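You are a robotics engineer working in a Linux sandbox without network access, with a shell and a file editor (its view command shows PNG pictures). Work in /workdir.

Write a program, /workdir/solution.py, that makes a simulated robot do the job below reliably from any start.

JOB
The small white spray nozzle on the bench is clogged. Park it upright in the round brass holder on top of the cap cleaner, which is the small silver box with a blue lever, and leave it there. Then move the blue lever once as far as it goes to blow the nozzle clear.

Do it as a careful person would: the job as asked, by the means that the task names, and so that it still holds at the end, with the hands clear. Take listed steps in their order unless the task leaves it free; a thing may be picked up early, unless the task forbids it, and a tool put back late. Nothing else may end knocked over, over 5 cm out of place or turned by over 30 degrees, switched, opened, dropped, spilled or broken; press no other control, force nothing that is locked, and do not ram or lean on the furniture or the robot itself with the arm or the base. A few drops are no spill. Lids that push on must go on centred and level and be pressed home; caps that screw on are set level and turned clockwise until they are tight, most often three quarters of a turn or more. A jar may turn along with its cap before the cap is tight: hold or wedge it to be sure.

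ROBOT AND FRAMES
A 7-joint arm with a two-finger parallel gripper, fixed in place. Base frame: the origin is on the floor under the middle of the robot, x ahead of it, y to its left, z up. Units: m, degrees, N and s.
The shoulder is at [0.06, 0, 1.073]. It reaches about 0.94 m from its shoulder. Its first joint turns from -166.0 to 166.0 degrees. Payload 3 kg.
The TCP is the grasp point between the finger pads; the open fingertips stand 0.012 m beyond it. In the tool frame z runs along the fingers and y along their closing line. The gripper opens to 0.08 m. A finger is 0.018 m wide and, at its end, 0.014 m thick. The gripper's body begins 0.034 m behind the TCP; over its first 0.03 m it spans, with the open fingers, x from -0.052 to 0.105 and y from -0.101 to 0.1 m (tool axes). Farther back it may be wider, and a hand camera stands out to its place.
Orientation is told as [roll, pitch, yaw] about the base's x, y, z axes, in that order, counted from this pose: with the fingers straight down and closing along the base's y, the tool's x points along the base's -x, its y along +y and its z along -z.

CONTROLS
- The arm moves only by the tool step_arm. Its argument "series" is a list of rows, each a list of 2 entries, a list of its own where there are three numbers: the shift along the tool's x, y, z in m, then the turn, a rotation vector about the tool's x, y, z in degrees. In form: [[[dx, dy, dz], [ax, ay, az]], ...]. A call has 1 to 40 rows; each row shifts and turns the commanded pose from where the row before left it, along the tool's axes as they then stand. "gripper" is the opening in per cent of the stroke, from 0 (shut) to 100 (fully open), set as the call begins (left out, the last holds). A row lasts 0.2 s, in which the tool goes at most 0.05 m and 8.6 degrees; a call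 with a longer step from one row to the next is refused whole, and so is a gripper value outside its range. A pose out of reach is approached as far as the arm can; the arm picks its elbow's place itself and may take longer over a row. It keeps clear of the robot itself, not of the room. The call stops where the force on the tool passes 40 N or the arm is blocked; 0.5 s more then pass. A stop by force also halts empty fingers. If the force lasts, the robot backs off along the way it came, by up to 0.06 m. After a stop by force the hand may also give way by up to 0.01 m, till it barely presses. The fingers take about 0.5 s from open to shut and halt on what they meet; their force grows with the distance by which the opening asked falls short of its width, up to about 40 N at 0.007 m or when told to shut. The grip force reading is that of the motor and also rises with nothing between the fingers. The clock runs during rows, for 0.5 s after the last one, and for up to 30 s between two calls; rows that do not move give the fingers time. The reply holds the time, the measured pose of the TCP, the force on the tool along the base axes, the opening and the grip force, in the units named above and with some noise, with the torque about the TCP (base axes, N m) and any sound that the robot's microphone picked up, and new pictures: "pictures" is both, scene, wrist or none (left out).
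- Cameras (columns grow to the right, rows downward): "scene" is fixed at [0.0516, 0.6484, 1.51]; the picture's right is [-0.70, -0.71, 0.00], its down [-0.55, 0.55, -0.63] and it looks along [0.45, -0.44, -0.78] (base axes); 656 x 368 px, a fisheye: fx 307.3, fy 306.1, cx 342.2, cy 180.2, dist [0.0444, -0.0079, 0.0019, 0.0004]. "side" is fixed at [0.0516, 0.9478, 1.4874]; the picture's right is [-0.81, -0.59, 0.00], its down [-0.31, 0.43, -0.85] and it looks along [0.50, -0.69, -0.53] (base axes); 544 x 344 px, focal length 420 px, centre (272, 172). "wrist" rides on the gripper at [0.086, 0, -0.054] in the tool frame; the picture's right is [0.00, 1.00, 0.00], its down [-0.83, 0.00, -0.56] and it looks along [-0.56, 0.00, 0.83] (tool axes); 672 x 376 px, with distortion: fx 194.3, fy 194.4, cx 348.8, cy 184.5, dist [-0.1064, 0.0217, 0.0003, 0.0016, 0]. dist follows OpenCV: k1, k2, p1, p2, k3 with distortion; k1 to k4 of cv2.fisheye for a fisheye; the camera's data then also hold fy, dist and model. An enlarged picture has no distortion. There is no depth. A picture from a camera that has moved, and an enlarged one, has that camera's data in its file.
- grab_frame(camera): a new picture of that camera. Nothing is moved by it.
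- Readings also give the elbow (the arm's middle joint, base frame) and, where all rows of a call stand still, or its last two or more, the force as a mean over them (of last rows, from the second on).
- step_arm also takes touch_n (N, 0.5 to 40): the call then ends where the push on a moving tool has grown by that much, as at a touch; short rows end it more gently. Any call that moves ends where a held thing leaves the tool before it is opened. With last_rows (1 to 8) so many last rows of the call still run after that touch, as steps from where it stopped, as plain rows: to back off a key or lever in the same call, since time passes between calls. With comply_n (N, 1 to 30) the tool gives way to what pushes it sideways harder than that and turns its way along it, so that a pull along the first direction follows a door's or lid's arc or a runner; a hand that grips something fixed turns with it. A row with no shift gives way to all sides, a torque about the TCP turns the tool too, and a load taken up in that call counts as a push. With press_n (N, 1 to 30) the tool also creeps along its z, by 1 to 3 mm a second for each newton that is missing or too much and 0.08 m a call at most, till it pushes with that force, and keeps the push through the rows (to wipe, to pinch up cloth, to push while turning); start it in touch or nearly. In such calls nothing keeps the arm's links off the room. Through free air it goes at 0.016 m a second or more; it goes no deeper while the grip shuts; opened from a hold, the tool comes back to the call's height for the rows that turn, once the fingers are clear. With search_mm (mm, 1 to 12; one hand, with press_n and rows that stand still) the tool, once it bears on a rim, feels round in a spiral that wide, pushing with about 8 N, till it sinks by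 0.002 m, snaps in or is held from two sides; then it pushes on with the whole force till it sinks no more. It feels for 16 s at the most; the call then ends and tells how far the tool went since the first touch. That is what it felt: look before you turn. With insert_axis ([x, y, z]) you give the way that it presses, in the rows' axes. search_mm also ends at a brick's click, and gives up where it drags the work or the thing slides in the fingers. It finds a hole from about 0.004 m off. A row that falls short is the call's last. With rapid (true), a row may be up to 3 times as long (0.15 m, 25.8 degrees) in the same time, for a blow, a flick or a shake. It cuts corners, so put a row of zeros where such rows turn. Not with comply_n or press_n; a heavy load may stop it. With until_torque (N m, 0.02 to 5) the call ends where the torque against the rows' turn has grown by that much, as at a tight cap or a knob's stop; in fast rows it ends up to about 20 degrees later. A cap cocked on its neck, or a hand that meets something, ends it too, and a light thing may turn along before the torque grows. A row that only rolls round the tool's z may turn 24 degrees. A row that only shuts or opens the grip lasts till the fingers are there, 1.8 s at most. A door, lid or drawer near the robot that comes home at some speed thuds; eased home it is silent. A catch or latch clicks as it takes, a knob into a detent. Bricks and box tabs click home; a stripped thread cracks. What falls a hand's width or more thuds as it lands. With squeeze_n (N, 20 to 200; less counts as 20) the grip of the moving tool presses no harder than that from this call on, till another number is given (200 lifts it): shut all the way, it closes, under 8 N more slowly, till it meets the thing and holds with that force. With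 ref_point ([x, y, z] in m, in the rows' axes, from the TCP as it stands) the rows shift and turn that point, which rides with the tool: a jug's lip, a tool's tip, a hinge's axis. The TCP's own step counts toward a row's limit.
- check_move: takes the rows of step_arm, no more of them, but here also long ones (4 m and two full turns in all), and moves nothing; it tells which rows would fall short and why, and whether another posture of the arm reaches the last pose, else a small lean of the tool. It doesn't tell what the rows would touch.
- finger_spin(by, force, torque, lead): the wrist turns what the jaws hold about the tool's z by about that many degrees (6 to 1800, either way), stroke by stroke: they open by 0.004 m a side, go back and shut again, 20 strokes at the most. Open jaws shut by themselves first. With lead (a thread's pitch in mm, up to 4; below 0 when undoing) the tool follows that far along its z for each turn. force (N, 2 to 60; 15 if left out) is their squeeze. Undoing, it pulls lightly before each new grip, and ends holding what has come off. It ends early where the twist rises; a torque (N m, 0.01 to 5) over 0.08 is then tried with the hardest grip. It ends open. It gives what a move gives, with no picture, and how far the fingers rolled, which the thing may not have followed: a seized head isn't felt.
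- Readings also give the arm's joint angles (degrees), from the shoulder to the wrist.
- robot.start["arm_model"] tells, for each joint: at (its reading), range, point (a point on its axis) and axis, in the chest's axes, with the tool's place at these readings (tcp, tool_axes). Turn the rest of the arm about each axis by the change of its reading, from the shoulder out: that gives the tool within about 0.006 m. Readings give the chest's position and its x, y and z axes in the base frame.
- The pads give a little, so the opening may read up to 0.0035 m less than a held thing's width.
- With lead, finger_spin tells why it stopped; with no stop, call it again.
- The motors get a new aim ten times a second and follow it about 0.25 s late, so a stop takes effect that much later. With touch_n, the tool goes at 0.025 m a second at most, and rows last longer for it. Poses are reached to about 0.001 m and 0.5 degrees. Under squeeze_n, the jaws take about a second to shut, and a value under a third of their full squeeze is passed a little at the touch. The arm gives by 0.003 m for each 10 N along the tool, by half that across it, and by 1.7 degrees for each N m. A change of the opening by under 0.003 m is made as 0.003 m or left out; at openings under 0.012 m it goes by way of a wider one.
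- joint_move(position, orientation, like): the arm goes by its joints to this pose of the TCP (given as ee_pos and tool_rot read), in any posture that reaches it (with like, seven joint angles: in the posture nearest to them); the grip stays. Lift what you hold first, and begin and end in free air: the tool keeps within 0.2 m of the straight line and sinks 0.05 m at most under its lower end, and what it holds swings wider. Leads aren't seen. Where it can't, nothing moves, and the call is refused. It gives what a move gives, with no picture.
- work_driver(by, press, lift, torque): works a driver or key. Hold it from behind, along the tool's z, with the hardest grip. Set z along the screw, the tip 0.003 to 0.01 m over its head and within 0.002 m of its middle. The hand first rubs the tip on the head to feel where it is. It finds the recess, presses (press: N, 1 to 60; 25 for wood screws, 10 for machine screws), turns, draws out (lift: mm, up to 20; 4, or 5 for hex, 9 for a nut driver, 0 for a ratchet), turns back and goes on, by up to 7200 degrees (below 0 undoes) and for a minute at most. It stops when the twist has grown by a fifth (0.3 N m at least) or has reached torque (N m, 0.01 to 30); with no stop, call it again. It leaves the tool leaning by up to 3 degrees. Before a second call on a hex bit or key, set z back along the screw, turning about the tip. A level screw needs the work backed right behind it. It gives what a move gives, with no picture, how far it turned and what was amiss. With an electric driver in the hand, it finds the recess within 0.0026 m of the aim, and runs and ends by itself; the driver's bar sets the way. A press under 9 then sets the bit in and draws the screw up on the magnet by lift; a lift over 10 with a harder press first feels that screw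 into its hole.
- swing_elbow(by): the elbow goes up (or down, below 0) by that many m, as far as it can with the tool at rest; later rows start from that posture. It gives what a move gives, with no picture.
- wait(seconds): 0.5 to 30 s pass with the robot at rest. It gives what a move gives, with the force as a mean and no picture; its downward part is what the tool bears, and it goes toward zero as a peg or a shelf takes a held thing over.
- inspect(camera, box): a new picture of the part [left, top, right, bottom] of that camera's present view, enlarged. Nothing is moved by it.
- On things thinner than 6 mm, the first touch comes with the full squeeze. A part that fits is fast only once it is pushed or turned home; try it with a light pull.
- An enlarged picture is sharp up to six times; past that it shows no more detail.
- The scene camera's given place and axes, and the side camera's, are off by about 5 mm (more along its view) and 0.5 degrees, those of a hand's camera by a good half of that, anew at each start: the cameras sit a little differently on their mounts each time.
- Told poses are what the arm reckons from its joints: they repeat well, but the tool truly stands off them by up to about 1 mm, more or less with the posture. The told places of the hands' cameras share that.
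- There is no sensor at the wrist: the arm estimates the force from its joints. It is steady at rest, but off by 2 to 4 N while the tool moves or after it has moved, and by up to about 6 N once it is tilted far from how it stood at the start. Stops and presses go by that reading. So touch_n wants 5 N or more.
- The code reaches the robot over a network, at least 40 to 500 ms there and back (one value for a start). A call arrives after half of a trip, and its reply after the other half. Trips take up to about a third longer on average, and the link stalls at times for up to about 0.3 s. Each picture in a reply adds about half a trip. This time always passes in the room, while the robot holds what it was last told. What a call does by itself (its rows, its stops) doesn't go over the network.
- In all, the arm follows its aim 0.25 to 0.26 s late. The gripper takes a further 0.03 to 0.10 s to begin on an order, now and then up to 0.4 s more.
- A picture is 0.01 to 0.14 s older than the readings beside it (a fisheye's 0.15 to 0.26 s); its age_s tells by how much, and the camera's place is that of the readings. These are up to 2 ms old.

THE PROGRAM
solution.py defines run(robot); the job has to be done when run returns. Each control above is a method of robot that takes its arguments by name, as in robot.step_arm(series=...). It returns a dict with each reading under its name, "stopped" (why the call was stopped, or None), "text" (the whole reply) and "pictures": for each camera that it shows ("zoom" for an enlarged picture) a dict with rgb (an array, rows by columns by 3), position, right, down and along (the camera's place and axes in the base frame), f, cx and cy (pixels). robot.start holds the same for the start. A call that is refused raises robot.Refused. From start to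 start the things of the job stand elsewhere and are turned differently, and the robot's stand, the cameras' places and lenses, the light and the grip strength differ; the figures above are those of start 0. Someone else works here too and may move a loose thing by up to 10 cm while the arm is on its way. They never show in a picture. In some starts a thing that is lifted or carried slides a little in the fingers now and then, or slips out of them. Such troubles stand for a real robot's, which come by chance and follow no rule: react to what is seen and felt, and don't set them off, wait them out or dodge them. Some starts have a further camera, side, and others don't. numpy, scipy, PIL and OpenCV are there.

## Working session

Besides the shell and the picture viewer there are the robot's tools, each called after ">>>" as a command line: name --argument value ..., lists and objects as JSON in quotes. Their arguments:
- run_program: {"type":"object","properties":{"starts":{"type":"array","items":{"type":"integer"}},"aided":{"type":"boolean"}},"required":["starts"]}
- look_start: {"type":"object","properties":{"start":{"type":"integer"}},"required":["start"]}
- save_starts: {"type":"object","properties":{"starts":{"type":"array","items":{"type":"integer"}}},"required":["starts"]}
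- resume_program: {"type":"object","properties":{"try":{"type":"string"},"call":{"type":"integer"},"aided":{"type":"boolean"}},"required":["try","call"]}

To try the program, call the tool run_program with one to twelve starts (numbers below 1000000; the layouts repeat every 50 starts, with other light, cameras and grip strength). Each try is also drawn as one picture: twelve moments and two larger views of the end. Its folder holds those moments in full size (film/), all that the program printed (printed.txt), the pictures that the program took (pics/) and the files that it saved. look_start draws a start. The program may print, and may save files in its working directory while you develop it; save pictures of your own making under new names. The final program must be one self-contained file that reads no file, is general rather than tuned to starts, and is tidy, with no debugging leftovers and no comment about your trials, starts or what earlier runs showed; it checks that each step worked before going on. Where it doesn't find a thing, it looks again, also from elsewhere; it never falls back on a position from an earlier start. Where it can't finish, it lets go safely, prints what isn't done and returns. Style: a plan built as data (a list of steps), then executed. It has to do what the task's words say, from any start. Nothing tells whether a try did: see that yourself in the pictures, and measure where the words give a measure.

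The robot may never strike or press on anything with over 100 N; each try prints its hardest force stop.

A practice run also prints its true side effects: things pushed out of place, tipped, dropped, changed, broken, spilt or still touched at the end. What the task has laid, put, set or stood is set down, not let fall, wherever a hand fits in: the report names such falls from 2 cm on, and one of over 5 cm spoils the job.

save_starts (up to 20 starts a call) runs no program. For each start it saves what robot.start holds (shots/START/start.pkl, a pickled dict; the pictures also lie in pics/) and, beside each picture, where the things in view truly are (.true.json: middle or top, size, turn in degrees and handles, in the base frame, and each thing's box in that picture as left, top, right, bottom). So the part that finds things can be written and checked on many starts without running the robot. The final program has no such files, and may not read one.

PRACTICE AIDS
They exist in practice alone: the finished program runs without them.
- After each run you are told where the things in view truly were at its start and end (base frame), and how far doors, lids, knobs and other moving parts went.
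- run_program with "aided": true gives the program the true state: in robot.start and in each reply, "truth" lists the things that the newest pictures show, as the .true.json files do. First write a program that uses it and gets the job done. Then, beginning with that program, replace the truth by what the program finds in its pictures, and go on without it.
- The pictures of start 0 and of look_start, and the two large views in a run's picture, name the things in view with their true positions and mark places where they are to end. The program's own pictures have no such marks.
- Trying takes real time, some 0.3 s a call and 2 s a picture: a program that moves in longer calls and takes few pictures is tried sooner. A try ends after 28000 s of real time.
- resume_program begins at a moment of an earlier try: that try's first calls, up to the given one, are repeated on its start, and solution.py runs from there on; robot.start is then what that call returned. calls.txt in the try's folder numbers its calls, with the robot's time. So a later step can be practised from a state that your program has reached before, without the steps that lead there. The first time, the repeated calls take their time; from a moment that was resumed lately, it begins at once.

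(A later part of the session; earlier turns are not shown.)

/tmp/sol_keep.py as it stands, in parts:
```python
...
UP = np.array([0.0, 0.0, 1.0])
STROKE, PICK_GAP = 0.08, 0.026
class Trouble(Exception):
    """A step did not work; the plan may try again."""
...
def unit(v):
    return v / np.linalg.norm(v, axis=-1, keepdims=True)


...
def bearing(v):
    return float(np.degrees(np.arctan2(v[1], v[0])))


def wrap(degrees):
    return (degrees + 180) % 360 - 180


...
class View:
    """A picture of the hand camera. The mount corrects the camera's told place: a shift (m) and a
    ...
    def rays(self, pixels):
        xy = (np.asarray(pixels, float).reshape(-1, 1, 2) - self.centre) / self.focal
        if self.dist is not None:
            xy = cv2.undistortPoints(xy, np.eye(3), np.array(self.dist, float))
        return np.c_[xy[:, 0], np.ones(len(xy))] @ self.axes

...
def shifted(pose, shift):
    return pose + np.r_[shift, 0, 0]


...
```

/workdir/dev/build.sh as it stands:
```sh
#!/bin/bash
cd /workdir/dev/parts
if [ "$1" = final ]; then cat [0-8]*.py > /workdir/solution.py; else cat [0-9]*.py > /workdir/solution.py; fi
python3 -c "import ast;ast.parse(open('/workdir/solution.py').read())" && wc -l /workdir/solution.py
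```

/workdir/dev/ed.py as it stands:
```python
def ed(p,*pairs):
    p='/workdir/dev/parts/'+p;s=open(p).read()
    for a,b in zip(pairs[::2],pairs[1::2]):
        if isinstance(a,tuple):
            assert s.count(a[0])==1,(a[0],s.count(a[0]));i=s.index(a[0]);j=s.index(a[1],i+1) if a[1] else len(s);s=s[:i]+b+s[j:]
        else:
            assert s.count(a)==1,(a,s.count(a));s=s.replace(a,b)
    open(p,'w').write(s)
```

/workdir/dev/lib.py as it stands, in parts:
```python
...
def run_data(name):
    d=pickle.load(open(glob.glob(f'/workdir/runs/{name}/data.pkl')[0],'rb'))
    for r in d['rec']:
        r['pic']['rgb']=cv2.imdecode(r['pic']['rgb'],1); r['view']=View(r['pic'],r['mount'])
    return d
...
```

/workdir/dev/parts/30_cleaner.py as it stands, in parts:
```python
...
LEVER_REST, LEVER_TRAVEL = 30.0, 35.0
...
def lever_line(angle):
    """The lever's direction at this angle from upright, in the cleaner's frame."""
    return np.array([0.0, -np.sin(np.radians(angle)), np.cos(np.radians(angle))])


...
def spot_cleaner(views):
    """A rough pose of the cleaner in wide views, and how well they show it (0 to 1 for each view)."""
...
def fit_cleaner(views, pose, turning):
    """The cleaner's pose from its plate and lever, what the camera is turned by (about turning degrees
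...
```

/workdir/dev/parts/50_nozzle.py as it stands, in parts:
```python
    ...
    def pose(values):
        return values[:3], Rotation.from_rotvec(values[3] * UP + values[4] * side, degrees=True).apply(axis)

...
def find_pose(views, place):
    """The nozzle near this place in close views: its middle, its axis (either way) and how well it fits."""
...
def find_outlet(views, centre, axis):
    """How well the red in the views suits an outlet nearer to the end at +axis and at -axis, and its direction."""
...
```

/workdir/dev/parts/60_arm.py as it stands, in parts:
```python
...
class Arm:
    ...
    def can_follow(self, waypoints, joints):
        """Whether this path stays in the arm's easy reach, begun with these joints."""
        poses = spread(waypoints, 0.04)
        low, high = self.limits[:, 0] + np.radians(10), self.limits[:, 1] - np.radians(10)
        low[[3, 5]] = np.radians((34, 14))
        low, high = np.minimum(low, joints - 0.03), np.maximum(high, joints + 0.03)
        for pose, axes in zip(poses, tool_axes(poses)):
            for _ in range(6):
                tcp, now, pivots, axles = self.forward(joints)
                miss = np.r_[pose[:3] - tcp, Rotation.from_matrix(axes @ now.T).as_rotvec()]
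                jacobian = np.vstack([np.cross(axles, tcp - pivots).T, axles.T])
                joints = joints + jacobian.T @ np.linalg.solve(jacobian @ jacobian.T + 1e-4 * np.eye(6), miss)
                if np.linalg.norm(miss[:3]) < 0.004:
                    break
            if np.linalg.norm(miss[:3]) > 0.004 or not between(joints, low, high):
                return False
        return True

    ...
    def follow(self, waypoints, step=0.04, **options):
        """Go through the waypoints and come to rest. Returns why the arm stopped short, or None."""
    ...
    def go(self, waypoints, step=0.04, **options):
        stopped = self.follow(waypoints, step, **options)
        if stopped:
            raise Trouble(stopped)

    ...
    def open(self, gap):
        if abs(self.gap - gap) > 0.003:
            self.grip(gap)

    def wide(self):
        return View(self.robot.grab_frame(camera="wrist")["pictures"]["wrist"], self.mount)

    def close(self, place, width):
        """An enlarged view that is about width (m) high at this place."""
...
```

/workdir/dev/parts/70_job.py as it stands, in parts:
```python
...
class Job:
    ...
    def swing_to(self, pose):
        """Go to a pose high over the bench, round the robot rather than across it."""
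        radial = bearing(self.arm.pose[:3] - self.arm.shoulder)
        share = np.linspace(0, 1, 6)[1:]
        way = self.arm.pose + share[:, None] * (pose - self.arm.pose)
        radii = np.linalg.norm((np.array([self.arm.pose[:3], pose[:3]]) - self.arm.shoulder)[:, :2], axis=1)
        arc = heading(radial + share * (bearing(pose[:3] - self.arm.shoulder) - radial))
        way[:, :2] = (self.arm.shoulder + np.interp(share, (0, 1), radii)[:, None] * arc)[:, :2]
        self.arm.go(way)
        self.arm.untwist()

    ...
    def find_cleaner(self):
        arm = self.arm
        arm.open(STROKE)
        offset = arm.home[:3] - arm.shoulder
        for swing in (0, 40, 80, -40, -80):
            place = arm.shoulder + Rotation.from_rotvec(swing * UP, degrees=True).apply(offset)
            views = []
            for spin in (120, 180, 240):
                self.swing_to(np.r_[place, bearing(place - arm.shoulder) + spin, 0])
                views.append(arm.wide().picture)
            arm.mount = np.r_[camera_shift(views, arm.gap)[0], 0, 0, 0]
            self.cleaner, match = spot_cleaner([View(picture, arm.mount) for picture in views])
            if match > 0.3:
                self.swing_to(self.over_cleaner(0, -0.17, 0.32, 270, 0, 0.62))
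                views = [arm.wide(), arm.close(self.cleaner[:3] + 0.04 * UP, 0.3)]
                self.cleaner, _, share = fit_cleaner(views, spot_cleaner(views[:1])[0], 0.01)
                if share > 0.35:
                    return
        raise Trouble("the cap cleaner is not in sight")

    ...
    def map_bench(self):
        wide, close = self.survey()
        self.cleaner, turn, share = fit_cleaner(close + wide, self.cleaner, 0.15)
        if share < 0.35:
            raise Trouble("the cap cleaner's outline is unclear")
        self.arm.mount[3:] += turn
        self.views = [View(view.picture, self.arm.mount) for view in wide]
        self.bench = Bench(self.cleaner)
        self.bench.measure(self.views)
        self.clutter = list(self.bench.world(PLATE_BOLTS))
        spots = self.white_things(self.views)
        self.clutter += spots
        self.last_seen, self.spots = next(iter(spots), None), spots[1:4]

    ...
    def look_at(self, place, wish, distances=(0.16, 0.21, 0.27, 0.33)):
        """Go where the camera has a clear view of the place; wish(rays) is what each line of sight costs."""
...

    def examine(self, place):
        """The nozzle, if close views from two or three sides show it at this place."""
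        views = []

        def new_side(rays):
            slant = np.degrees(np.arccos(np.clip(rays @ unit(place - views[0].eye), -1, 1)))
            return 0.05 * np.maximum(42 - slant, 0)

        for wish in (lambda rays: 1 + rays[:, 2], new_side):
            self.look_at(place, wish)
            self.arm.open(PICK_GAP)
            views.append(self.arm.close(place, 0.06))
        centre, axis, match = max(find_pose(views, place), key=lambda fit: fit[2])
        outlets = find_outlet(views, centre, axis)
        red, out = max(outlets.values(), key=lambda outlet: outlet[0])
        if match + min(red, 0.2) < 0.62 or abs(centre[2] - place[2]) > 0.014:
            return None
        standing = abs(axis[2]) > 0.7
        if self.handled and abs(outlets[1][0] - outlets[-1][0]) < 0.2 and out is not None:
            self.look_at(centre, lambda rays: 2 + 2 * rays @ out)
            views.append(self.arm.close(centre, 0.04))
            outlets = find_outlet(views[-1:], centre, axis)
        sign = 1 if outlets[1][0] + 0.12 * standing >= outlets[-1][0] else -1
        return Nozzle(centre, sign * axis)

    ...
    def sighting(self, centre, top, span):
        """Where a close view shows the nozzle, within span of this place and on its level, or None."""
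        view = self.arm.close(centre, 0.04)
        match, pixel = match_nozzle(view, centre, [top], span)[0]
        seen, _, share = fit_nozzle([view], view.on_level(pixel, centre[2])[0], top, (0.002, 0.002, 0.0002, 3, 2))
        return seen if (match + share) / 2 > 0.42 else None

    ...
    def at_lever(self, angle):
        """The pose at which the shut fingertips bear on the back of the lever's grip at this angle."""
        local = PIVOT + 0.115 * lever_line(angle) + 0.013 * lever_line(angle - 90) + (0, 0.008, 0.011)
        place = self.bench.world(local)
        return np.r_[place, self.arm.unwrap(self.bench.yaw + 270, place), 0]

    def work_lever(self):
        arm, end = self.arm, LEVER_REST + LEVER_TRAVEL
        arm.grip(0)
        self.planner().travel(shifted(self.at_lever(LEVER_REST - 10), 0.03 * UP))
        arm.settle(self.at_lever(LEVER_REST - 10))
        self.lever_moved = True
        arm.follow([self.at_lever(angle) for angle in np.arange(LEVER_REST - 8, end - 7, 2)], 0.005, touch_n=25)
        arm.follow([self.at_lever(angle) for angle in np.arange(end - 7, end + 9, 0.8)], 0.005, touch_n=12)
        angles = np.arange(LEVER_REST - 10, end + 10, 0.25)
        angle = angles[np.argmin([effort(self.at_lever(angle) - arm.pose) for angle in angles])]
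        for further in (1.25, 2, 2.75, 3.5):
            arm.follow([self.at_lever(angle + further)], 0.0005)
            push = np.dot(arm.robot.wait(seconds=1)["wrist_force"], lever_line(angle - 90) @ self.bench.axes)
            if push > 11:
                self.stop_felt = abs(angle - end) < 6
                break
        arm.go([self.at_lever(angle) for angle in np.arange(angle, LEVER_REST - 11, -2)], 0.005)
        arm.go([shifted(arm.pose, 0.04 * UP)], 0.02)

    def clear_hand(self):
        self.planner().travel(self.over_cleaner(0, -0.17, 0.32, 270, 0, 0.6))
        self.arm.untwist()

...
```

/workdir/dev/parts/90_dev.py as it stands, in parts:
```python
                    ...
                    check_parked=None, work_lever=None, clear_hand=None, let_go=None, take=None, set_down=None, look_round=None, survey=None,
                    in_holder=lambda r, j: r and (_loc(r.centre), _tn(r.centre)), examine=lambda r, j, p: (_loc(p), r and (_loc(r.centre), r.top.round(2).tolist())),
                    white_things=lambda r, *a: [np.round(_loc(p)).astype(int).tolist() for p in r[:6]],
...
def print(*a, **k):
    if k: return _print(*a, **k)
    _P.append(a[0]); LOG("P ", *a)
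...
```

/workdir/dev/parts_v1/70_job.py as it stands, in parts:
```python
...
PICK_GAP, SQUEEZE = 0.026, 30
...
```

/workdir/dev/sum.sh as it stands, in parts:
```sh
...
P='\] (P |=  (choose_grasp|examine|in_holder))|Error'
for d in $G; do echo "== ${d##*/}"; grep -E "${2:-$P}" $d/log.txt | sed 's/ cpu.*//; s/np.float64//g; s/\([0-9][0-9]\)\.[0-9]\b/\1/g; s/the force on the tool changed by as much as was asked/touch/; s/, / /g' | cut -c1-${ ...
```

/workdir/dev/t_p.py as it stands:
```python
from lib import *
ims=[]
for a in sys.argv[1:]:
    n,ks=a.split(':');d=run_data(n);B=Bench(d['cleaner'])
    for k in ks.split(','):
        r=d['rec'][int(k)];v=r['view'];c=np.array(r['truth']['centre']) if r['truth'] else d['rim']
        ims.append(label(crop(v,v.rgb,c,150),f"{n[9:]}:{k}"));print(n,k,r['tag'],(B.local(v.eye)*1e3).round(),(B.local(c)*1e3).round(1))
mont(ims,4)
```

```bash
cd /workdir; grep -E "=  (camera_shift|spot_cleaner|fit_cleaner|map_bench)" runs/020_start106/log.txt | sed 's/np.float64//g; s/array//g; s/  */ /g' | cut -c1-200; echo; for d in runs/019_* runs/020_*; do echo ${d##*_} $(grep -m1 -E "=  camera_shift" $d/log.txt | sed 's/.*array//; s/cpu.*//; s/\(0\.[0-9][0-9][0-9][0-9]\)[0-9]*/\1/g') $(grep -E "=  fit_cleaner" $d/log.txt | sed -n 2p | sed 's/.*fit_cleaner//; s/np.float64//g; s/array//g; s/cpu.*//; s/\(0\.[0-9][0-9][0-9][0-9]\)[0-9]*/\1/g'); done
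```

```text
[ 8.6] = camera_shift (([ 0.0014, 0.0017, -0.0025]), 0.5627939105033875) cpu 0.3
[ 8.6] = spot_cleaner (([ 0.3335, 0.4994, 0.8984, 310.7793]), 1.396779892057754) cpu 2.6
[ 14.8] = spot_cleaner (([ 0.332 , 0.5013, 0.8786, 324.1562]), 0.666002820732857) cpu 0.4
[ 14.8] = fit_cleaner (([ 0.3407, 0.5063, 0.8635, 322.6976]), ([-0.0034, 0.0012, 0.0008]), (0.39455281422461996)) cpu 0.2
[ 47.8] = fit_cleaner (([ 0.3315, 0.5034, 0.8717, 319.5815]), ([0.2397, 0.096 , 0.5662]), (0.35257557636846304)) cpu 1.4
[ 47.8] = map_bench ((-0.41000000000000003), ([ 0.3315, 0.5034, 0.8717, 319.5815])) cpu 8.8
[ 82.0] = camera_shift (([ 0.0014, 0.0017, -0.0027]), 0.5641753077507019) cpu 0.2
[ 82.0] = spot_cleaner (([ 0.3336, 0.4996, 0.8964, 311.1719]), 1.4106886861806136) cpu 2.0
[ 87.4] = spot_cleaner (([ 0.3187, 0.4872, 0.9088, 315.1719]), 0.6563067446056375) cpu 0.4
[ 87.4] = fit_cleaner (([ 0.3318, 0.5028, 0.8814, 316.0006]), ([-0.0015, 0.0014, 0.0009]), (0.7658211401951166)) cpu 0.2
[ 125.7] = fit_cleaner (([ 0.3323, 0.5031, 0.8801, 314.1924]), ([ 0.0718, -0.1056, 0.3764]), (0.7404428276750777)) cpu 1.2
[ 125.7] = map_bench ((-0.24000000000000002), ([ 0.3323, 0.5031, 0.8801, 314.1924])) cpu 8.6

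start11 ([-0.0002, -0.0004, 0.002 ]), 0.5887) (([ 0.4022, 0.5721, 0.8799, 314.5177]), ([ 0.3611, 0.1155, -0.1634]), (0.7467))
start19 ([ 0.0026, -0.0008, -0.003 ]), 0.5663) (([ 0.4025, 0.5015, 0.8809, 314.188 ]), ([ 0.4839, 0.013 , -0.1278]), (0.7569))
start22 ([ 0.0012, -0.0001, -0.0001]), 0.6534) (([ 0.4381, 0.5371, 0.8797, 314.4482]), ([-0.0015, 0.1186, 0.0149]), (0.7563))
start26 ([-0.0015, -0.001 , 0.0022]), 0.5084) (([ 0.6399, 0.1202, 0.8823, 270.4606]), ([-0.0035, 0.0044, 0.003 ]), (0.7410))
start28 ([-0.0024, -0.0012, -0.0003]), 0.5101) (([ 0.3696, -0.5902, 0.8798, 179.1193]), ([ 0.0091, 0.09 , -0.0298]), (0.7313))
start72 ([0.0024, 0.0018, 0.0002]), 0.6971) (([ 0.4365, 0.5376, 0.8801, 314.8052]), ([ 0.0752, 0.0884, -0.2588]), (0.7659))
start100 ([-0.0035, -0.0022, -0.0019]), 0.5917) (([ 0.3683, 0.6089, 0.8799, 314.3462]), ([ 0.1284, -0.1601, 0.3688]), (0.7335))
start102 ([-0.001 , -0.0028, -0.002 ]), 0.4878) (([ 0.3667, 0.5382, 0.8794, 314.6935]), ([-0.1714, -0.1294, 0.2793]), (0.7303))
start103 ([-0.0022, -0.0013, 0.0031]), 0.6425) (([ 0.3328, 0.5042, 0.8811, 313.7626]), ([ 0.3174, -0.3348, 0.1213]), (0.6838))
start104 ([ 0.0012, -0.0012, 0.0053]), 0.6841) (([ 0.2975, 0.5378, 0.8796, 313.8508]), ([ 0.46 , 0.1544, -0.177 ]), (0.7021))
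start105 ([-0.0016, -0.0006, 0. ]), 0.6215) (([ 0.3298, 0.5914, 0.8802, -0.8648]), ([ 0.2312, -0.0603, -0.1316]), (0.6937))
start106 ([ 0.0014, 0.0017, -0.0025]), 0.5627) (([ 0.3315, 0.5034, 0.8717, 319.5815]), ([0.2397, 0.096 , 0.5662]), (0.3525))
start108 ([-0.003 , 0.0022, -0.0028]), 0.6594) (([ 0.3674, 0.5376, 0.8799, 314.5941]), ([ 0.1169, -0.0698, -0.0046]), (0.7650))
start109 ([ 0.0016, -0.0029, -0.001 ]), 0.4977) (([ 0.6892, 0.1712, 0.8832, 269.1762]), ([ 0.002 , -0.002 , -0.0014]), (0.7089))
start110 ([ 0.0008, 0.0008, -0.0071]), 0.4619) (([ 0.3681, 0.5378, 0.8796, 314.0349]), ([0.1284, 0.0298, 0.1722]), (0.7009))
start112 ([ 0.0008, -0.0013, 0.0034]), 0.6211) (([ 0.4029, 0.5734, 0.8804, 314.1595]), ([-0.1509, -0.1135, -0.1868]), (0.7255))
start113 ([ 0.0001, -0.001 , 0.0028]), 0.6195) (([ 0.3668, 0.6077, 0.8799, 314.5534]), ([ 0.2851, 0.3189, -0.4029]), (0.7522))
start114 ([-0.0005, -0.0016, 0.0048]), 0.4667) (([ 0.5898, 0.0701, 0.8806, 269.009 ]), ([ 0.0551, -0.5119, -0.1603]), (0.6871))
```

```bash
cd /workdir/dev; cat > t_f.py <<'EOF'
from lib import *
import os
for n in sorted(os.path.basename(p) for p in glob.glob('/workdir/runs/0[12][790]_start*') if os.path.exists(p+'/data.pkl')):
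    d=run_data(n);R=[r for r in d['rec']];i=next(k for k,r in enumerate(R) if r['tag']=='find_cleaner' and r['view'].dist is None)
    m=R[i]['mount'];views=[R[i-1]['view'],R[i]['view']]
    a=spot_cleaner([View(r['pic'],m) for r in R[i-4:i-1]])[0];b=spot_cleaner(views[:1])[0]
    out=[]
    for g in (a,b):
        for y in (-8,0,8):
            p,_,s=fit_cleaner(views,g+(0,0,0,y),0.01);e=p-d['cleaner'];out.append(f"{s:.2f}/{np.linalg.norm(e[:3])*1e3:.0f}/{wrap(e[3]):.0f}")
    print(n[4:],f"{wrap(a[3]-d['cleaner'][3]):.0f} {wrap(b[3]-d['cleaner'][3]):.0f}",*out,flush=True)
EOF
python3 t_f.py
```

```text
start1 1 1 0.42/5/-4 0.77/3/1 0.40/7/9 0.41/5/-4 0.72/1/2 0.36/10/10
start18 -0 -1 0.35/10/-6 0.39/30/8 0.37/30/9 0.46/6/-4 0.72/4/-0 0.41/6/7
start26 4 -0 0.50/5/-2 0.55/4/4 0.33/22/9 0.40/4/-3 0.62/4/-0 0.40/6/7
start28 -2 -2 0.40/6/-6 0.69/5/-1 0.46/6/5 0.48/4/-4 0.69/6/-1 0.47/5/5
start29 -6 -2 0.23/8/-11 0.55/4/-2 0.70/1/2 0.31/37/-3 0.59/5/-2 0.51/7/6
start7 6 0 0.67/2/-1 0.56/8/2 0.26/45/16 0.68/3/-1 0.73/1/1 0.51/7/3
start11 -1 -1 0.36/12/-9 0.42/7/-5 0.41/30/8 0.47/6/-3 0.74/4/-1 0.42/7/6
start19 8 2 0.08/52/-13 0.07/65/-9 0.06/39/16 0.69/3/-1 0.64/6/2 0.52/14/5
start22 -3 -2 0.30/28/-5 0.61/3/-2 0.55/7/3 0.40/7/-4 0.68/4/-1 0.51/8/4
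start26 3 11 0.55/4/-2 0.69/1/3 0.35/21/11 0.66/1/3 0.34/18/10 0.26/24/18
start28 -1 -0 0.43/5/-4 0.75/4/0 0.41/16/8 0.50/6/-3 0.76/4/0 0.52/7/5
start72 1 -2 0.52/3/-3 0.75/2/1 0.36/7/8 0.41/5/-5 0.77/4/-1 0.50/7/4
start100 0 -0 0.52/4/-3 0.78/3/1 0.41/16/8 0.44/5/-4 0.72/5/-0 0.45/9/6
start102 7 0 0.64/4/-0 0.48/8/5 0.31/31/12 0.48/3/-3 0.64/4/-0 0.52/4/4
start103 2 -1 0.54/3/-1 0.75/2/2 0.47/12/8 0.41/5/-3 0.71/4/0 0.51/7/7
start104 2 -1 0.65/3/-0 0.77/3/1 0.45/11/7 0.45/8/-2 0.76/2/1 0.51/8/5
start105 2 1 0.55/3/-2 0.73/1/2 0.38/5/8 0.59/4/-2 0.67/1/2 0.35/7/10
start106 -3 10 0.35/7/-5 0.61/6/-1 0.64/4/4 0.77/2/2 0.39/19/9 0.29/25/15
start108 0 -1 0.43/5/-4 0.37/34/9 0.35/35/9 0.54/3/-2 0.72/3/-0 0.53/8/3
start109 4 13 0.57/2/-1 0.58/4/3 0.35/22/10 0.54/8/4 0.32/28/11 0.29/39/15
start110 3 1 0.55/5/-2 0.64/2/3 0.33/9/10 0.45/4/-3 0.70/3/0 0.39/7/8
start112 -0 -1 0.44/5/-2 0.79/5/0 0.40/6/7 0.33/8/-4 0.61/4/-1 0.45/4/6
start113 4 1 0.64/3/-1 0.51/9/3 0.35/27/8 0.66/4/-0 0.76/3/-0 0.42/9/5
start114 1 -1 0.55/3/-1 0.75/5/1 0.42/12/8 0.29/6/-5 0.59/6/-1 0.42/5/7
```

```bash
cd /workdir/dev; cat > t_f2.py <<'EOF'
from lib import *
import os
for n in '019_start26 019_start28 020_start103 020_start104 020_start105 020_start109 020_start114 020_start110'.split():
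    d=run_data(n);R=d['rec'];views=[r['view'] for r in R if r['tag']=='survey'][:14]
    out=[]
    for y in (-3,0,3):
        p=d['cleaner']+(0,0,0,y)
        for k in range(2):
            p,t,s=fit_cleaner(views,p,0.15);out.append(f"{s:.2f}/{(p[2]-.88)*1e3:.1f}/{wrap(p[3]*8)/8:.1f}")
        out.append('|')
    print(n[4:],*out,t.round(2),flush=True)
EOF
python3 t_f2.py
```

```text
start26 0.69/0.6/-1.0 0.73/0.8/-0.3 | 0.70/0.6/-0.8 0.70/0.7/-1.0 | 0.70/0.7/-1.0 0.71/0.5/-0.8 | [ 0.14 -0.14  0.27]
start28 0.74/-0.1/-0.9 0.73/-0.1/-1.0 | 0.73/-0.1/-1.0 0.72/-0.3/-0.9 | 0.72/-0.4/-0.7 0.73/-0.3/-0.3 | [-0.    0.11 -0.07]
start103 0.71/0.6/-0.4 0.68/1.0/-1.2 | 0.71/1.0/-0.8 0.67/0.6/-1.2 | 0.70/1.1/-0.8 0.68/0.8/-1.2 | [ 0.3  -0.32  0.13]
start104 0.71/-0.4/-1.0 0.71/-0.3/-1.0 | 0.70/-0.4/-1.1 0.71/-0.4/-1.0 | 0.71/-0.5/-0.9 0.70/-0.5/-1.1 | [ 0.48  0.15 -0.19]
start105 0.70/0.3/-0.9 0.71/0.4/-0.5 | 0.69/0.4/-1.0 0.70/0.2/-0.6 | 0.70/0.2/-0.3 0.69/0.3/-1.1 | [ 0.24 -0.07 -0.13]
start109 0.70/0.6/-1.1 0.72/0.5/-0.6 | 0.71/0.5/-0.9 0.73/0.6/-0.6 | 0.72/0.1/-0.1 0.72/0.4/-0.6 | [ 0.11 -0.08 -0.04]
start114 0.69/0.7/-1.1 0.69/0.6/-1.0 | 0.71/0.7/-0.6 0.69/0.8/-1.1 | 0.69/0.4/-0.9 0.71/0.6/-0.5 | [ 0.05 -0.49 -0.15]
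start110 0.70/-0.5/-1.1 0.71/-0.5/-0.7 | 0.70/-0.5/-0.9 0.72/-0.6/-0.6 | 0.70/-0.6/-0.9 0.69/-0.5/-1.0 | [0.12 0.03 0.17]
```

```bash
cd /workdir; python3 - <<'EOF'
import re,glob
rows=[]
for f in sorted(glob.glob('runs/0[12][790]_start*/log.txt')):
    m=s=None
    for l in open(f):
        if 'match1' in l: m=float(l.split()[-1])
        elif 'fit1' in l: s=float(l.split()[-1])
        elif ('check_place' in l or '=  check_load' in l) and '] >' not in l and m is not None:
            e=re.search(r"err\[([^\]]*)\]",l);e=[float(x) for x in e[1].split(',')] if e else None
            k='P' if 'check_place' in l else 'L'
            rows.append((k,round((m+s)/2,2),m,s,f.split('/')[1][2:].replace('_start',':'),l[1:7].strip(),'GONE' if e is None else [round(x,1) for x in e], re.search(r'\(\[([^\]]*)\]',l)[1] if e else ''));m=None
for k in 'PL':
    R=sorted(r for r in rows if r[0]==k)
    print(k,len(R))
    for r in R[:20 if k=='P' else 8]: print(*r)
    print('median',R[len(R)//2][1])
import numpy as np
E=np.array([r[6] for r in rows if r[0]=='L']);print(np.abs(E).mean(0),np.abs(E).max(0))
EOF
```

```text
P 66
P 0.04 0.09 0.0 0:103 72.6 GONE 
P 0.04 0.09 0.0 9:19 70.7 GONE 
P 0.06 0.1 0.01 0:108 80.1 GONE 
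P 0.06 0.11 0.0 9:22 68.8 GONE 
P 0.06 0.11 0.01 7:26 155.9 GONE 
P 0.08 0.14 0.01 0:102 72.8 GONE 
P 0.08 0.14 0.02 0:105 176.6 GONE 
P 0.11 0.16 0.06 9:26 107.7 GONE 
P 0.26 0.22 0.3 7:28 177.1 GONE 
P 0.45 0.39 0.51 0:104 128.3 [-69.4, -27.1, 0.8] -1.2, 6.1, -0.1
P 0.48 0.42 0.55 0:105 337.7 [7.3, -2.1, 4.2] 6.5, -3.0, 0.0
P 0.69 0.71 0.66 7:28 402.0 [-2.7, -1.5, 10.2] -3.1, -2.4, 0.4
P 0.7 0.59 0.81 9:28 279.8 [-0.1, 1.0, -1.0] 1.0, 0.4, -0.3
P 0.7 0.72 0.68 7:28 328.6 [-2.7, -1.6, 10.4] -3.2, -2.1, 0.4
P 0.71 0.59 0.83 7:26 457.4 [3.4, -3.0, 0.9] 2.6, -3.1, -0.4
P 0.71 0.72 0.71 7:28 588.1 [-2.6, -2.3, 9.3] -2.8, -2.2, 0.3
P 0.71 0.73 0.7 7:28 475.5 [-2.9, -1.6, 10.2] -3.0, -2.5, 0.4
P 0.72 0.71 0.74 7:28 540.8 [-2.6, -2.0, 9.6] -2.7, -2.5, 0.5
P 0.72 0.76 0.69 7:28 992.0 [-2.9, -2.6, 10.5] -2.3, -2.9, 0.2
P 0.74 0.75 0.73 7:28 802.2 [-3.4, -2.4, 11.0] -2.6, -3.4, 0.2
median 0.79
L 67
L 0.54 0.48 0.61 7:26 348.2 [2.9, 0.0, 1.4] 0.5, 0.7, 11.4
L 0.56 0.49 0.63 7:26 507.5 [2.1, -0.8, 0.8] -1.0, 0.7, 12.0
L 0.6 0.56 0.64 0:105 346.2 [4.5, -1.1, 3.9] -1.9, -0.3, 8.3
L 0.68 0.61 0.74 9:28 288.9 [-0.4, 2.0, -1.5] -1.5, 1.3, 8.0
L 0.69 0.6 0.78 7:28 300.8 [-1.9, -1.7, 1.9] -6.1, 0.7, 11.6
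L 0.71 0.61 0.82 0:103 116.3 [-0.5, 1.4, 1.6] -8.6, -0.2, 10.2
L 0.72 0.59 0.85 9:72 78.6 [-0.8, -0.0, 1.1] -7.6, 0.6, 10.8
L 0.72 0.63 0.82 7:18 150.7 [0.8, -0.3, 0.4] -7.5, -0.3, 11.3
median 0.81
[0.76865672 0.60298507 0.73432836] [4.5 2.  3.9]
```

```bash
cd /workdir; grep -E "=  (find_pose|find_outlet|examine|check_|choose|lower)" runs/020_start105/log.txt | awk '{t=substr($0,2,6)+0} t>309&&t<365' | sed 's/cpu.*//; s/, / /g' | cut -c1-220; grep "pic " runs/020_start105/log.txt | awk '{t=substr($0,2,6)+0} t>309&&t<365' | tr -s ' ' | tr '\n' ';'
```

```text
[ 323.2] =  find_pose [([-112.2 -80.8 16.0] [-0.0 -0.0 1.0] 0.41 'err[-2.6 1.4 9.2]t0') ([-108.7 -81.2 11.0] [0.31 0.95 0.01] 0.44 'err[0.9 0.8 4.2]t0')] 
[ 323.2] =  find_outlet {1: (0.36 [-0.8 0.3 -0.6]) -1: (0.43 [-0.8 0.3 -0.6])} 
[ 329.7] =  find_outlet {1: (0.47 [-0.9 0.3 -0.4]) -1: (0.65 [-0.9 0.3 -0.3])} 
[ 329.7] =  examine ([-115.0 -62.3 7.5] ([-108.7 -81.2 11.0] [-0.31 -0.95 -0.01])) 
[ 329.7] =  choose_grasp (([-108.7 -81.2 19.0] 343 -10) 2 'gap' 26.0 'room' 19.1 0.79) 
[ 337.7] =  check_place ([6.5 -3.0 0.0] 'err[7.3 -2.1 4.2]t0') 
[ 346.2] =  check_load ([-1.9 -0.3 8.3] 'err[4.5 -1.1 3.9]t0') 
[ 357.5] =  lower_and_release True 
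[ 363.3] =  find_pose [([-30.4 -150.8 8.0] [0.0 0.0 1.0] 0.81 'err[0.1 1.1 1.2]t0') ([-30.7 -150.7 9.1] [-0.48 0.88 -0.01] 0.56 'err[-0.2 1.2 2.4]t0')] 
[ 363.3] =  find_outlet {1: (0.62 [-0.2 1.0 -0.0]) -1: (0.32 [-0.1 1.0 -0.0])} 
[ 363.3] =  examine ([-29.5 -150.4 15.2] ([-30.4 -150.8 8.0] [0.0 0.0 1.0])) 
[ 363.3] =  choose_grasp (([-30.4 -150.8 20.7] 31 40) 0 'gap' 26.0 'room' 29.3 0.02) 
[ 318.2] pic 58 inspect;[ 323.2] pic 59 inspect;[ 329.7] pic 60 inspect;[ 337.7] pic 61 inspect;[ 346.2] pic 62 inspect;[ 359.5] pic 63 inspect;[ 363.3] pic 64 inspect;
```

```bash
cd /workdir/dev; python3 t_p.py 020_start105:58,59,60,61
```

```text
020_start105 58 examine [-152.  -86.  161.] [-109.5  -82.1    6.8]
020_start105 59 examine [  -7. -120.  111.] [-109.5  -82.1    6.8]
020_start105 60 examine [-230.  -86.  115.] [-109.5  -82.1    6.8]
020_start105 61 check_place [ -18. -106.   70.] [-109.5  -82.1    6.8]
```

View /tmp/m.png

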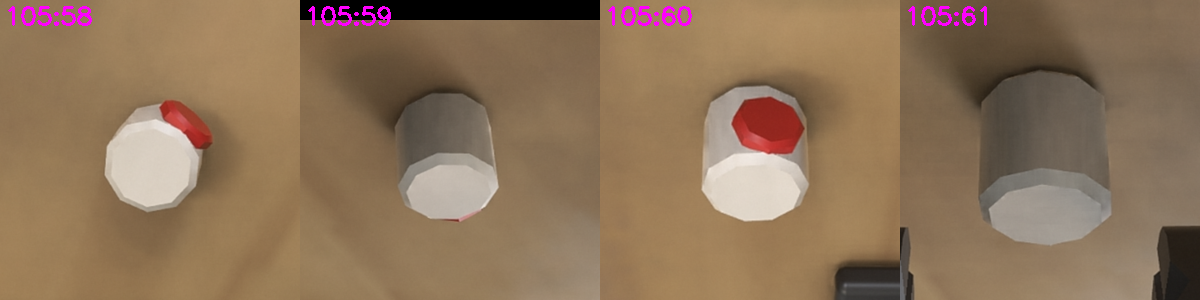

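```bash
cd /workdir; python3 - <<'EOF'
import re,glob,numpy as np
rows=[]
for f in sorted(glob.glob('runs/0[12][790]_start*/log.txt')):
    L=open(f).read().split('\n')
    for i,l in enumerate(L):
        if '=  find_pose' in l:
            fits=eval(l.split('find_pose ')[1].split(' cpu')[0]);b=max(fits,key=lambda x:x[2]);o=min(fits,key=lambda x:x[2])
            if np.hypot(*b[0][:2])<20: continue
            red=max(v[0] for v in eval(L[i+1].split('find_outlet ')[1].split(' cpu')[0]).values())
            e=np.array(eval(b[3][3:b[3].index(']')+1]))
            rows.append((b[2],o[2],red,f.split('/')[1][2:].replace('_start',':'),l[1:7].strip(),int(np.linalg.norm(e)),b[0][2],abs(b[1][2])>.7,b[3].split(']')[1]))
rows.sort()
print('near:');[print(*r) for r in rows if r[5]<25 and r[0]<0.72]
print('far:');[print(*r) for r in rows if r[5]>=25 and (r[0]>0.36 or r[2]>0.03)]
print(len(rows), np.median([r[0] for r in rows if r[5]<25]))
EOF
```

```text
near:
0.26 0.23 0.08 7:26 546.5 10 -1.3 True t0
0.44 0.41 0.43 0:105 323.2 4 11.0 False t0
0.55 0.48 0.32 7:26 538.9 0 7.0 True t0
0.62 0.54 0.58 7:26 196.5 1 7.4 True t0
0.65 0.45 0.39 7:26 531.5 0 7.1 True t0
0.68 0.55 0.32 7:26 139.0 0 7.5 True t0
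0.68 0.55 0.36 7:26 79.5 1 7.4 True t0
0.69 0.45 0.71 0:108 70.2 0 7.5 True t0
0.69 0.57 0.37 9:26 147.3 0 7.1 True t0
0.71 0.49 0.71 7:7 208.1 0 7.8 True t0
0.71 0.57 0.42 7:1 64.1 0 7.2 True t0
far:
0.45 0.4 0.0 9:11 116.2 340 1.5 True t0
0.46 0.39 0.0 9:11 141.5 186 4.6 True t0
0.47 0.45 0.0 0:112 63.1 190 2.7 True t0
0.47 0.46 0.0 7:26 114.9 91 6.0 False t0
0.48 0.35 0.0 0:105 144.8 72 17.4 False t0
0.48 0.43 0.0 9:11 152.9 375 14.9 False t0
0.5 0.48 0.0 0:112 92.1 612 5.6 False t0
0.51 0.46 0.0 0:112 127.1 292 7.1 False t0
0.51 0.5 0.0 9:11 80.5 375 7.5 False t0
0.52 0.5 0.0 9:11 105.2 505 7.0 False t0
0.53 0.5 0.0 9:11 92.7 435 7.6 False t0
0.56 0.44 0.0 0:112 104.5 285 2.2 False t0
0.57 0.46 0.0 9:11 128.6 550 15.6 False t0
90 0.77
```

```bash
cd /workdir/dev; python3 - <<'EOF'
from ed import ed
ed('70_job.py',
'''        radial = bearing(self.arm.pose[:3] - self.arm.shoulder)
        share = np''','''        if self.bench is not None and self.arm.pose[2] < self.bench.origin[2] + 0.3:
            self.clear_hand()
        radial = bearing(self.arm.pose[:3] - self.arm.shoulder)
        share = np''',
'''                self.cleaner, _, share = fit_cleaner(views, spot_cleaner(views[:1])[0], 0.01)
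                if share > 0.35:
''','''                fits = [fit_cleaner(views, guess + (0, 0, 0, turn), 0.01)
                        for guess in (self.cleaner, spot_cleaner(views[:1])[0]) for turn in range(-10, 11, 5)]
                self.cleaner, _, share = max(fits, key=lambda fit: fit[2])
                if share > 0.5:
''',
'''        arm.open(STROKE)
        offset = arm.home''','''        offset = arm.home''',
'''                views.append(arm.wide().picture)
''','''                arm.open(STROKE)
                views.append(arm.wide().picture)
''',
'''        if share < 0.35:
            raise Trouble("the cap cleaner's outline''','''        if share < 0.5:
            raise Trouble("the cap cleaner's outline''',
"(match + share) / 2 > 0.42","(match + share) / 2 > 0.56",
('''    def examine(self, place):''','''        standing = abs(axis[2]) > 0.7
        if self.handled'''),
'''    def view_pair(self, place):
        """Close views of the place, one from above and one from a side."""
        views = []

        def new_side(rays):
            slant = np.degrees(np.arccos(np.clip(rays @ unit(place - views[0].eye), -1, 1)))
            return 0.05 * np.maximum(42 - slant, 0)

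        for wish in (lambda rays: 1 + rays[:, 2], new_side):
            self.look_at(place, wish)
            self.arm.open(PICK_GAP)
            views.append(self.arm.close(place, 0.06))
        return views

    def examine(self, place, again=True):
        """The nozzle, if close views show it at this place. Where only its red outlet shows, look once more."""
        views = self.view_pair(place)
        centre, axis, match = max(find_pose(views, place), key=lambda fit: fit[2])
        outlets = find_outlet(views, centre, axis)
        red, out = max(outlets.values(), key=lambda outlet: outlet[0])
        if match + min(red, 0.15) < 0.67 or abs(centre[2] - place[2]) > 0.014:
            return self.examine(np.r_[centre[:2], place[2]], False) if again and red > 0.06 else None
''',
'''            views.append(self.arm.close(centre, 0.04))
            outlets = find_outlet(views[-1:], centre, axis)
''','''            outlets = find_outlet([self.arm.close(centre, 0.04)], centre, axis)
''',
('''        for further in (1.25''','''    def clear_hand('''),
'''        for _ in range(6):
            arm.follow([arm.pose + self.at_lever(angle + 1.1) - self.at_lever(angle)], 0.0005)
            if np.dot(arm.robot.wait(seconds=1)["wrist_force"], lever_line(angle - 90) @ self.bench.axes) > 11:
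                self.stop_felt = abs(angle - end) < 6
                break
        arm.follow([self.at_lever(angle) for angle in np.arange(angle, LEVER_REST - 14, -2)], 0.005)
        arm.go([shifted(arm.pose, 0.04 * UP)], 0.02)

''')
ed('90_dev.py','examine=lambda r, j, p:','examine=lambda r, j, p, *a:')
EOF
./build.sh; cd ..; for d in runs/019_* runs/020_*; do echo ${d##*_} $(grep -E "wait F" $d/log.txt | sed 's/.*wait F//; s/{}//') $(grep -E "touch_n': 12" $d/log.txt | grep -o "stopped in row [0-9]*"); done
```

```text
1559 /workdir/solution.py
start11 [-0.9, -0.5, 6.5] [1.5, 2.3, 9.7] [3.1, 3.5, 14.1] stopped in row 14
start19 [3.9, 4.4, 6.5] [5.7, 4.5, 9.8] stopped in row 14
start22 [-0.7, -0.7, 6.9] [3.5, 3.9, 9.6] [6.4, 7.3, 16.8] stopped in row 14
start26 [1.7, -2.5, 8.3] [2.5, -1.2, 13.9] stopped in row 15
start28 [-0.8, -1.5, 4.0] [0.7, -2.3, 8.4] [1.7, -7.7, 12.0] stopped in row 15
start72 [1.2, 4.2, 4.6] [3.1, 8.5, 9.3] stopped in row 14
start100 [0.3, 3.1, 5.2] [1.6, 2.2, 9.0] [4.2, 3.6, 14.3] stopped in row 14
start102 [2.2, 2.1, 5.2] [3.8, 5.8, 6.5] [4.5, 7.3, 13.9] stopped in row 13
start103 [0.6, -0.9, 7.4] [4.9, 1.9, 8.1] [6.5, 5.6, 15.8] stopped in row 14
start104 [2.9, 2.6, 5.8] [3.0, 3.4, 10.8] stopped in row 13
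start105 [-0.5, 0.6, 6.3] [-1.3, 2.2, 11.8] stopped in row 15
start106 [0.3, 3.5, 7.8] [1.6, 4.2, 11.4] stopped in row 14
start108 [0.2, -2.0, 5.4] [2.1, 0.5, 11.1] [2.7, 0.5, 17.6] stopped in row 15
start109 [1.5, -2.1, 7.3] [2.6, -0.8, 10.5] [10.4, 2.1, 13.7] stopped in row 14
start110 [2.3, 1.3, 5.5] [4.9, 2.2, 10.8] stopped in row 13
start112 [0.4, -0.6, 5.2] [5.0, 2.8, 9.7] stopped in row 14
start113 [1.4, 0.6, 4.3] [0.9, 0.7, 11.0] [3.8, 4.8, 19.1] stopped in row 14
start114 [1.7, -1.5, 2.9] [-0.6, -0.6, 11.2] [2.8, -1.3, 17.1] stopped in row 13
```

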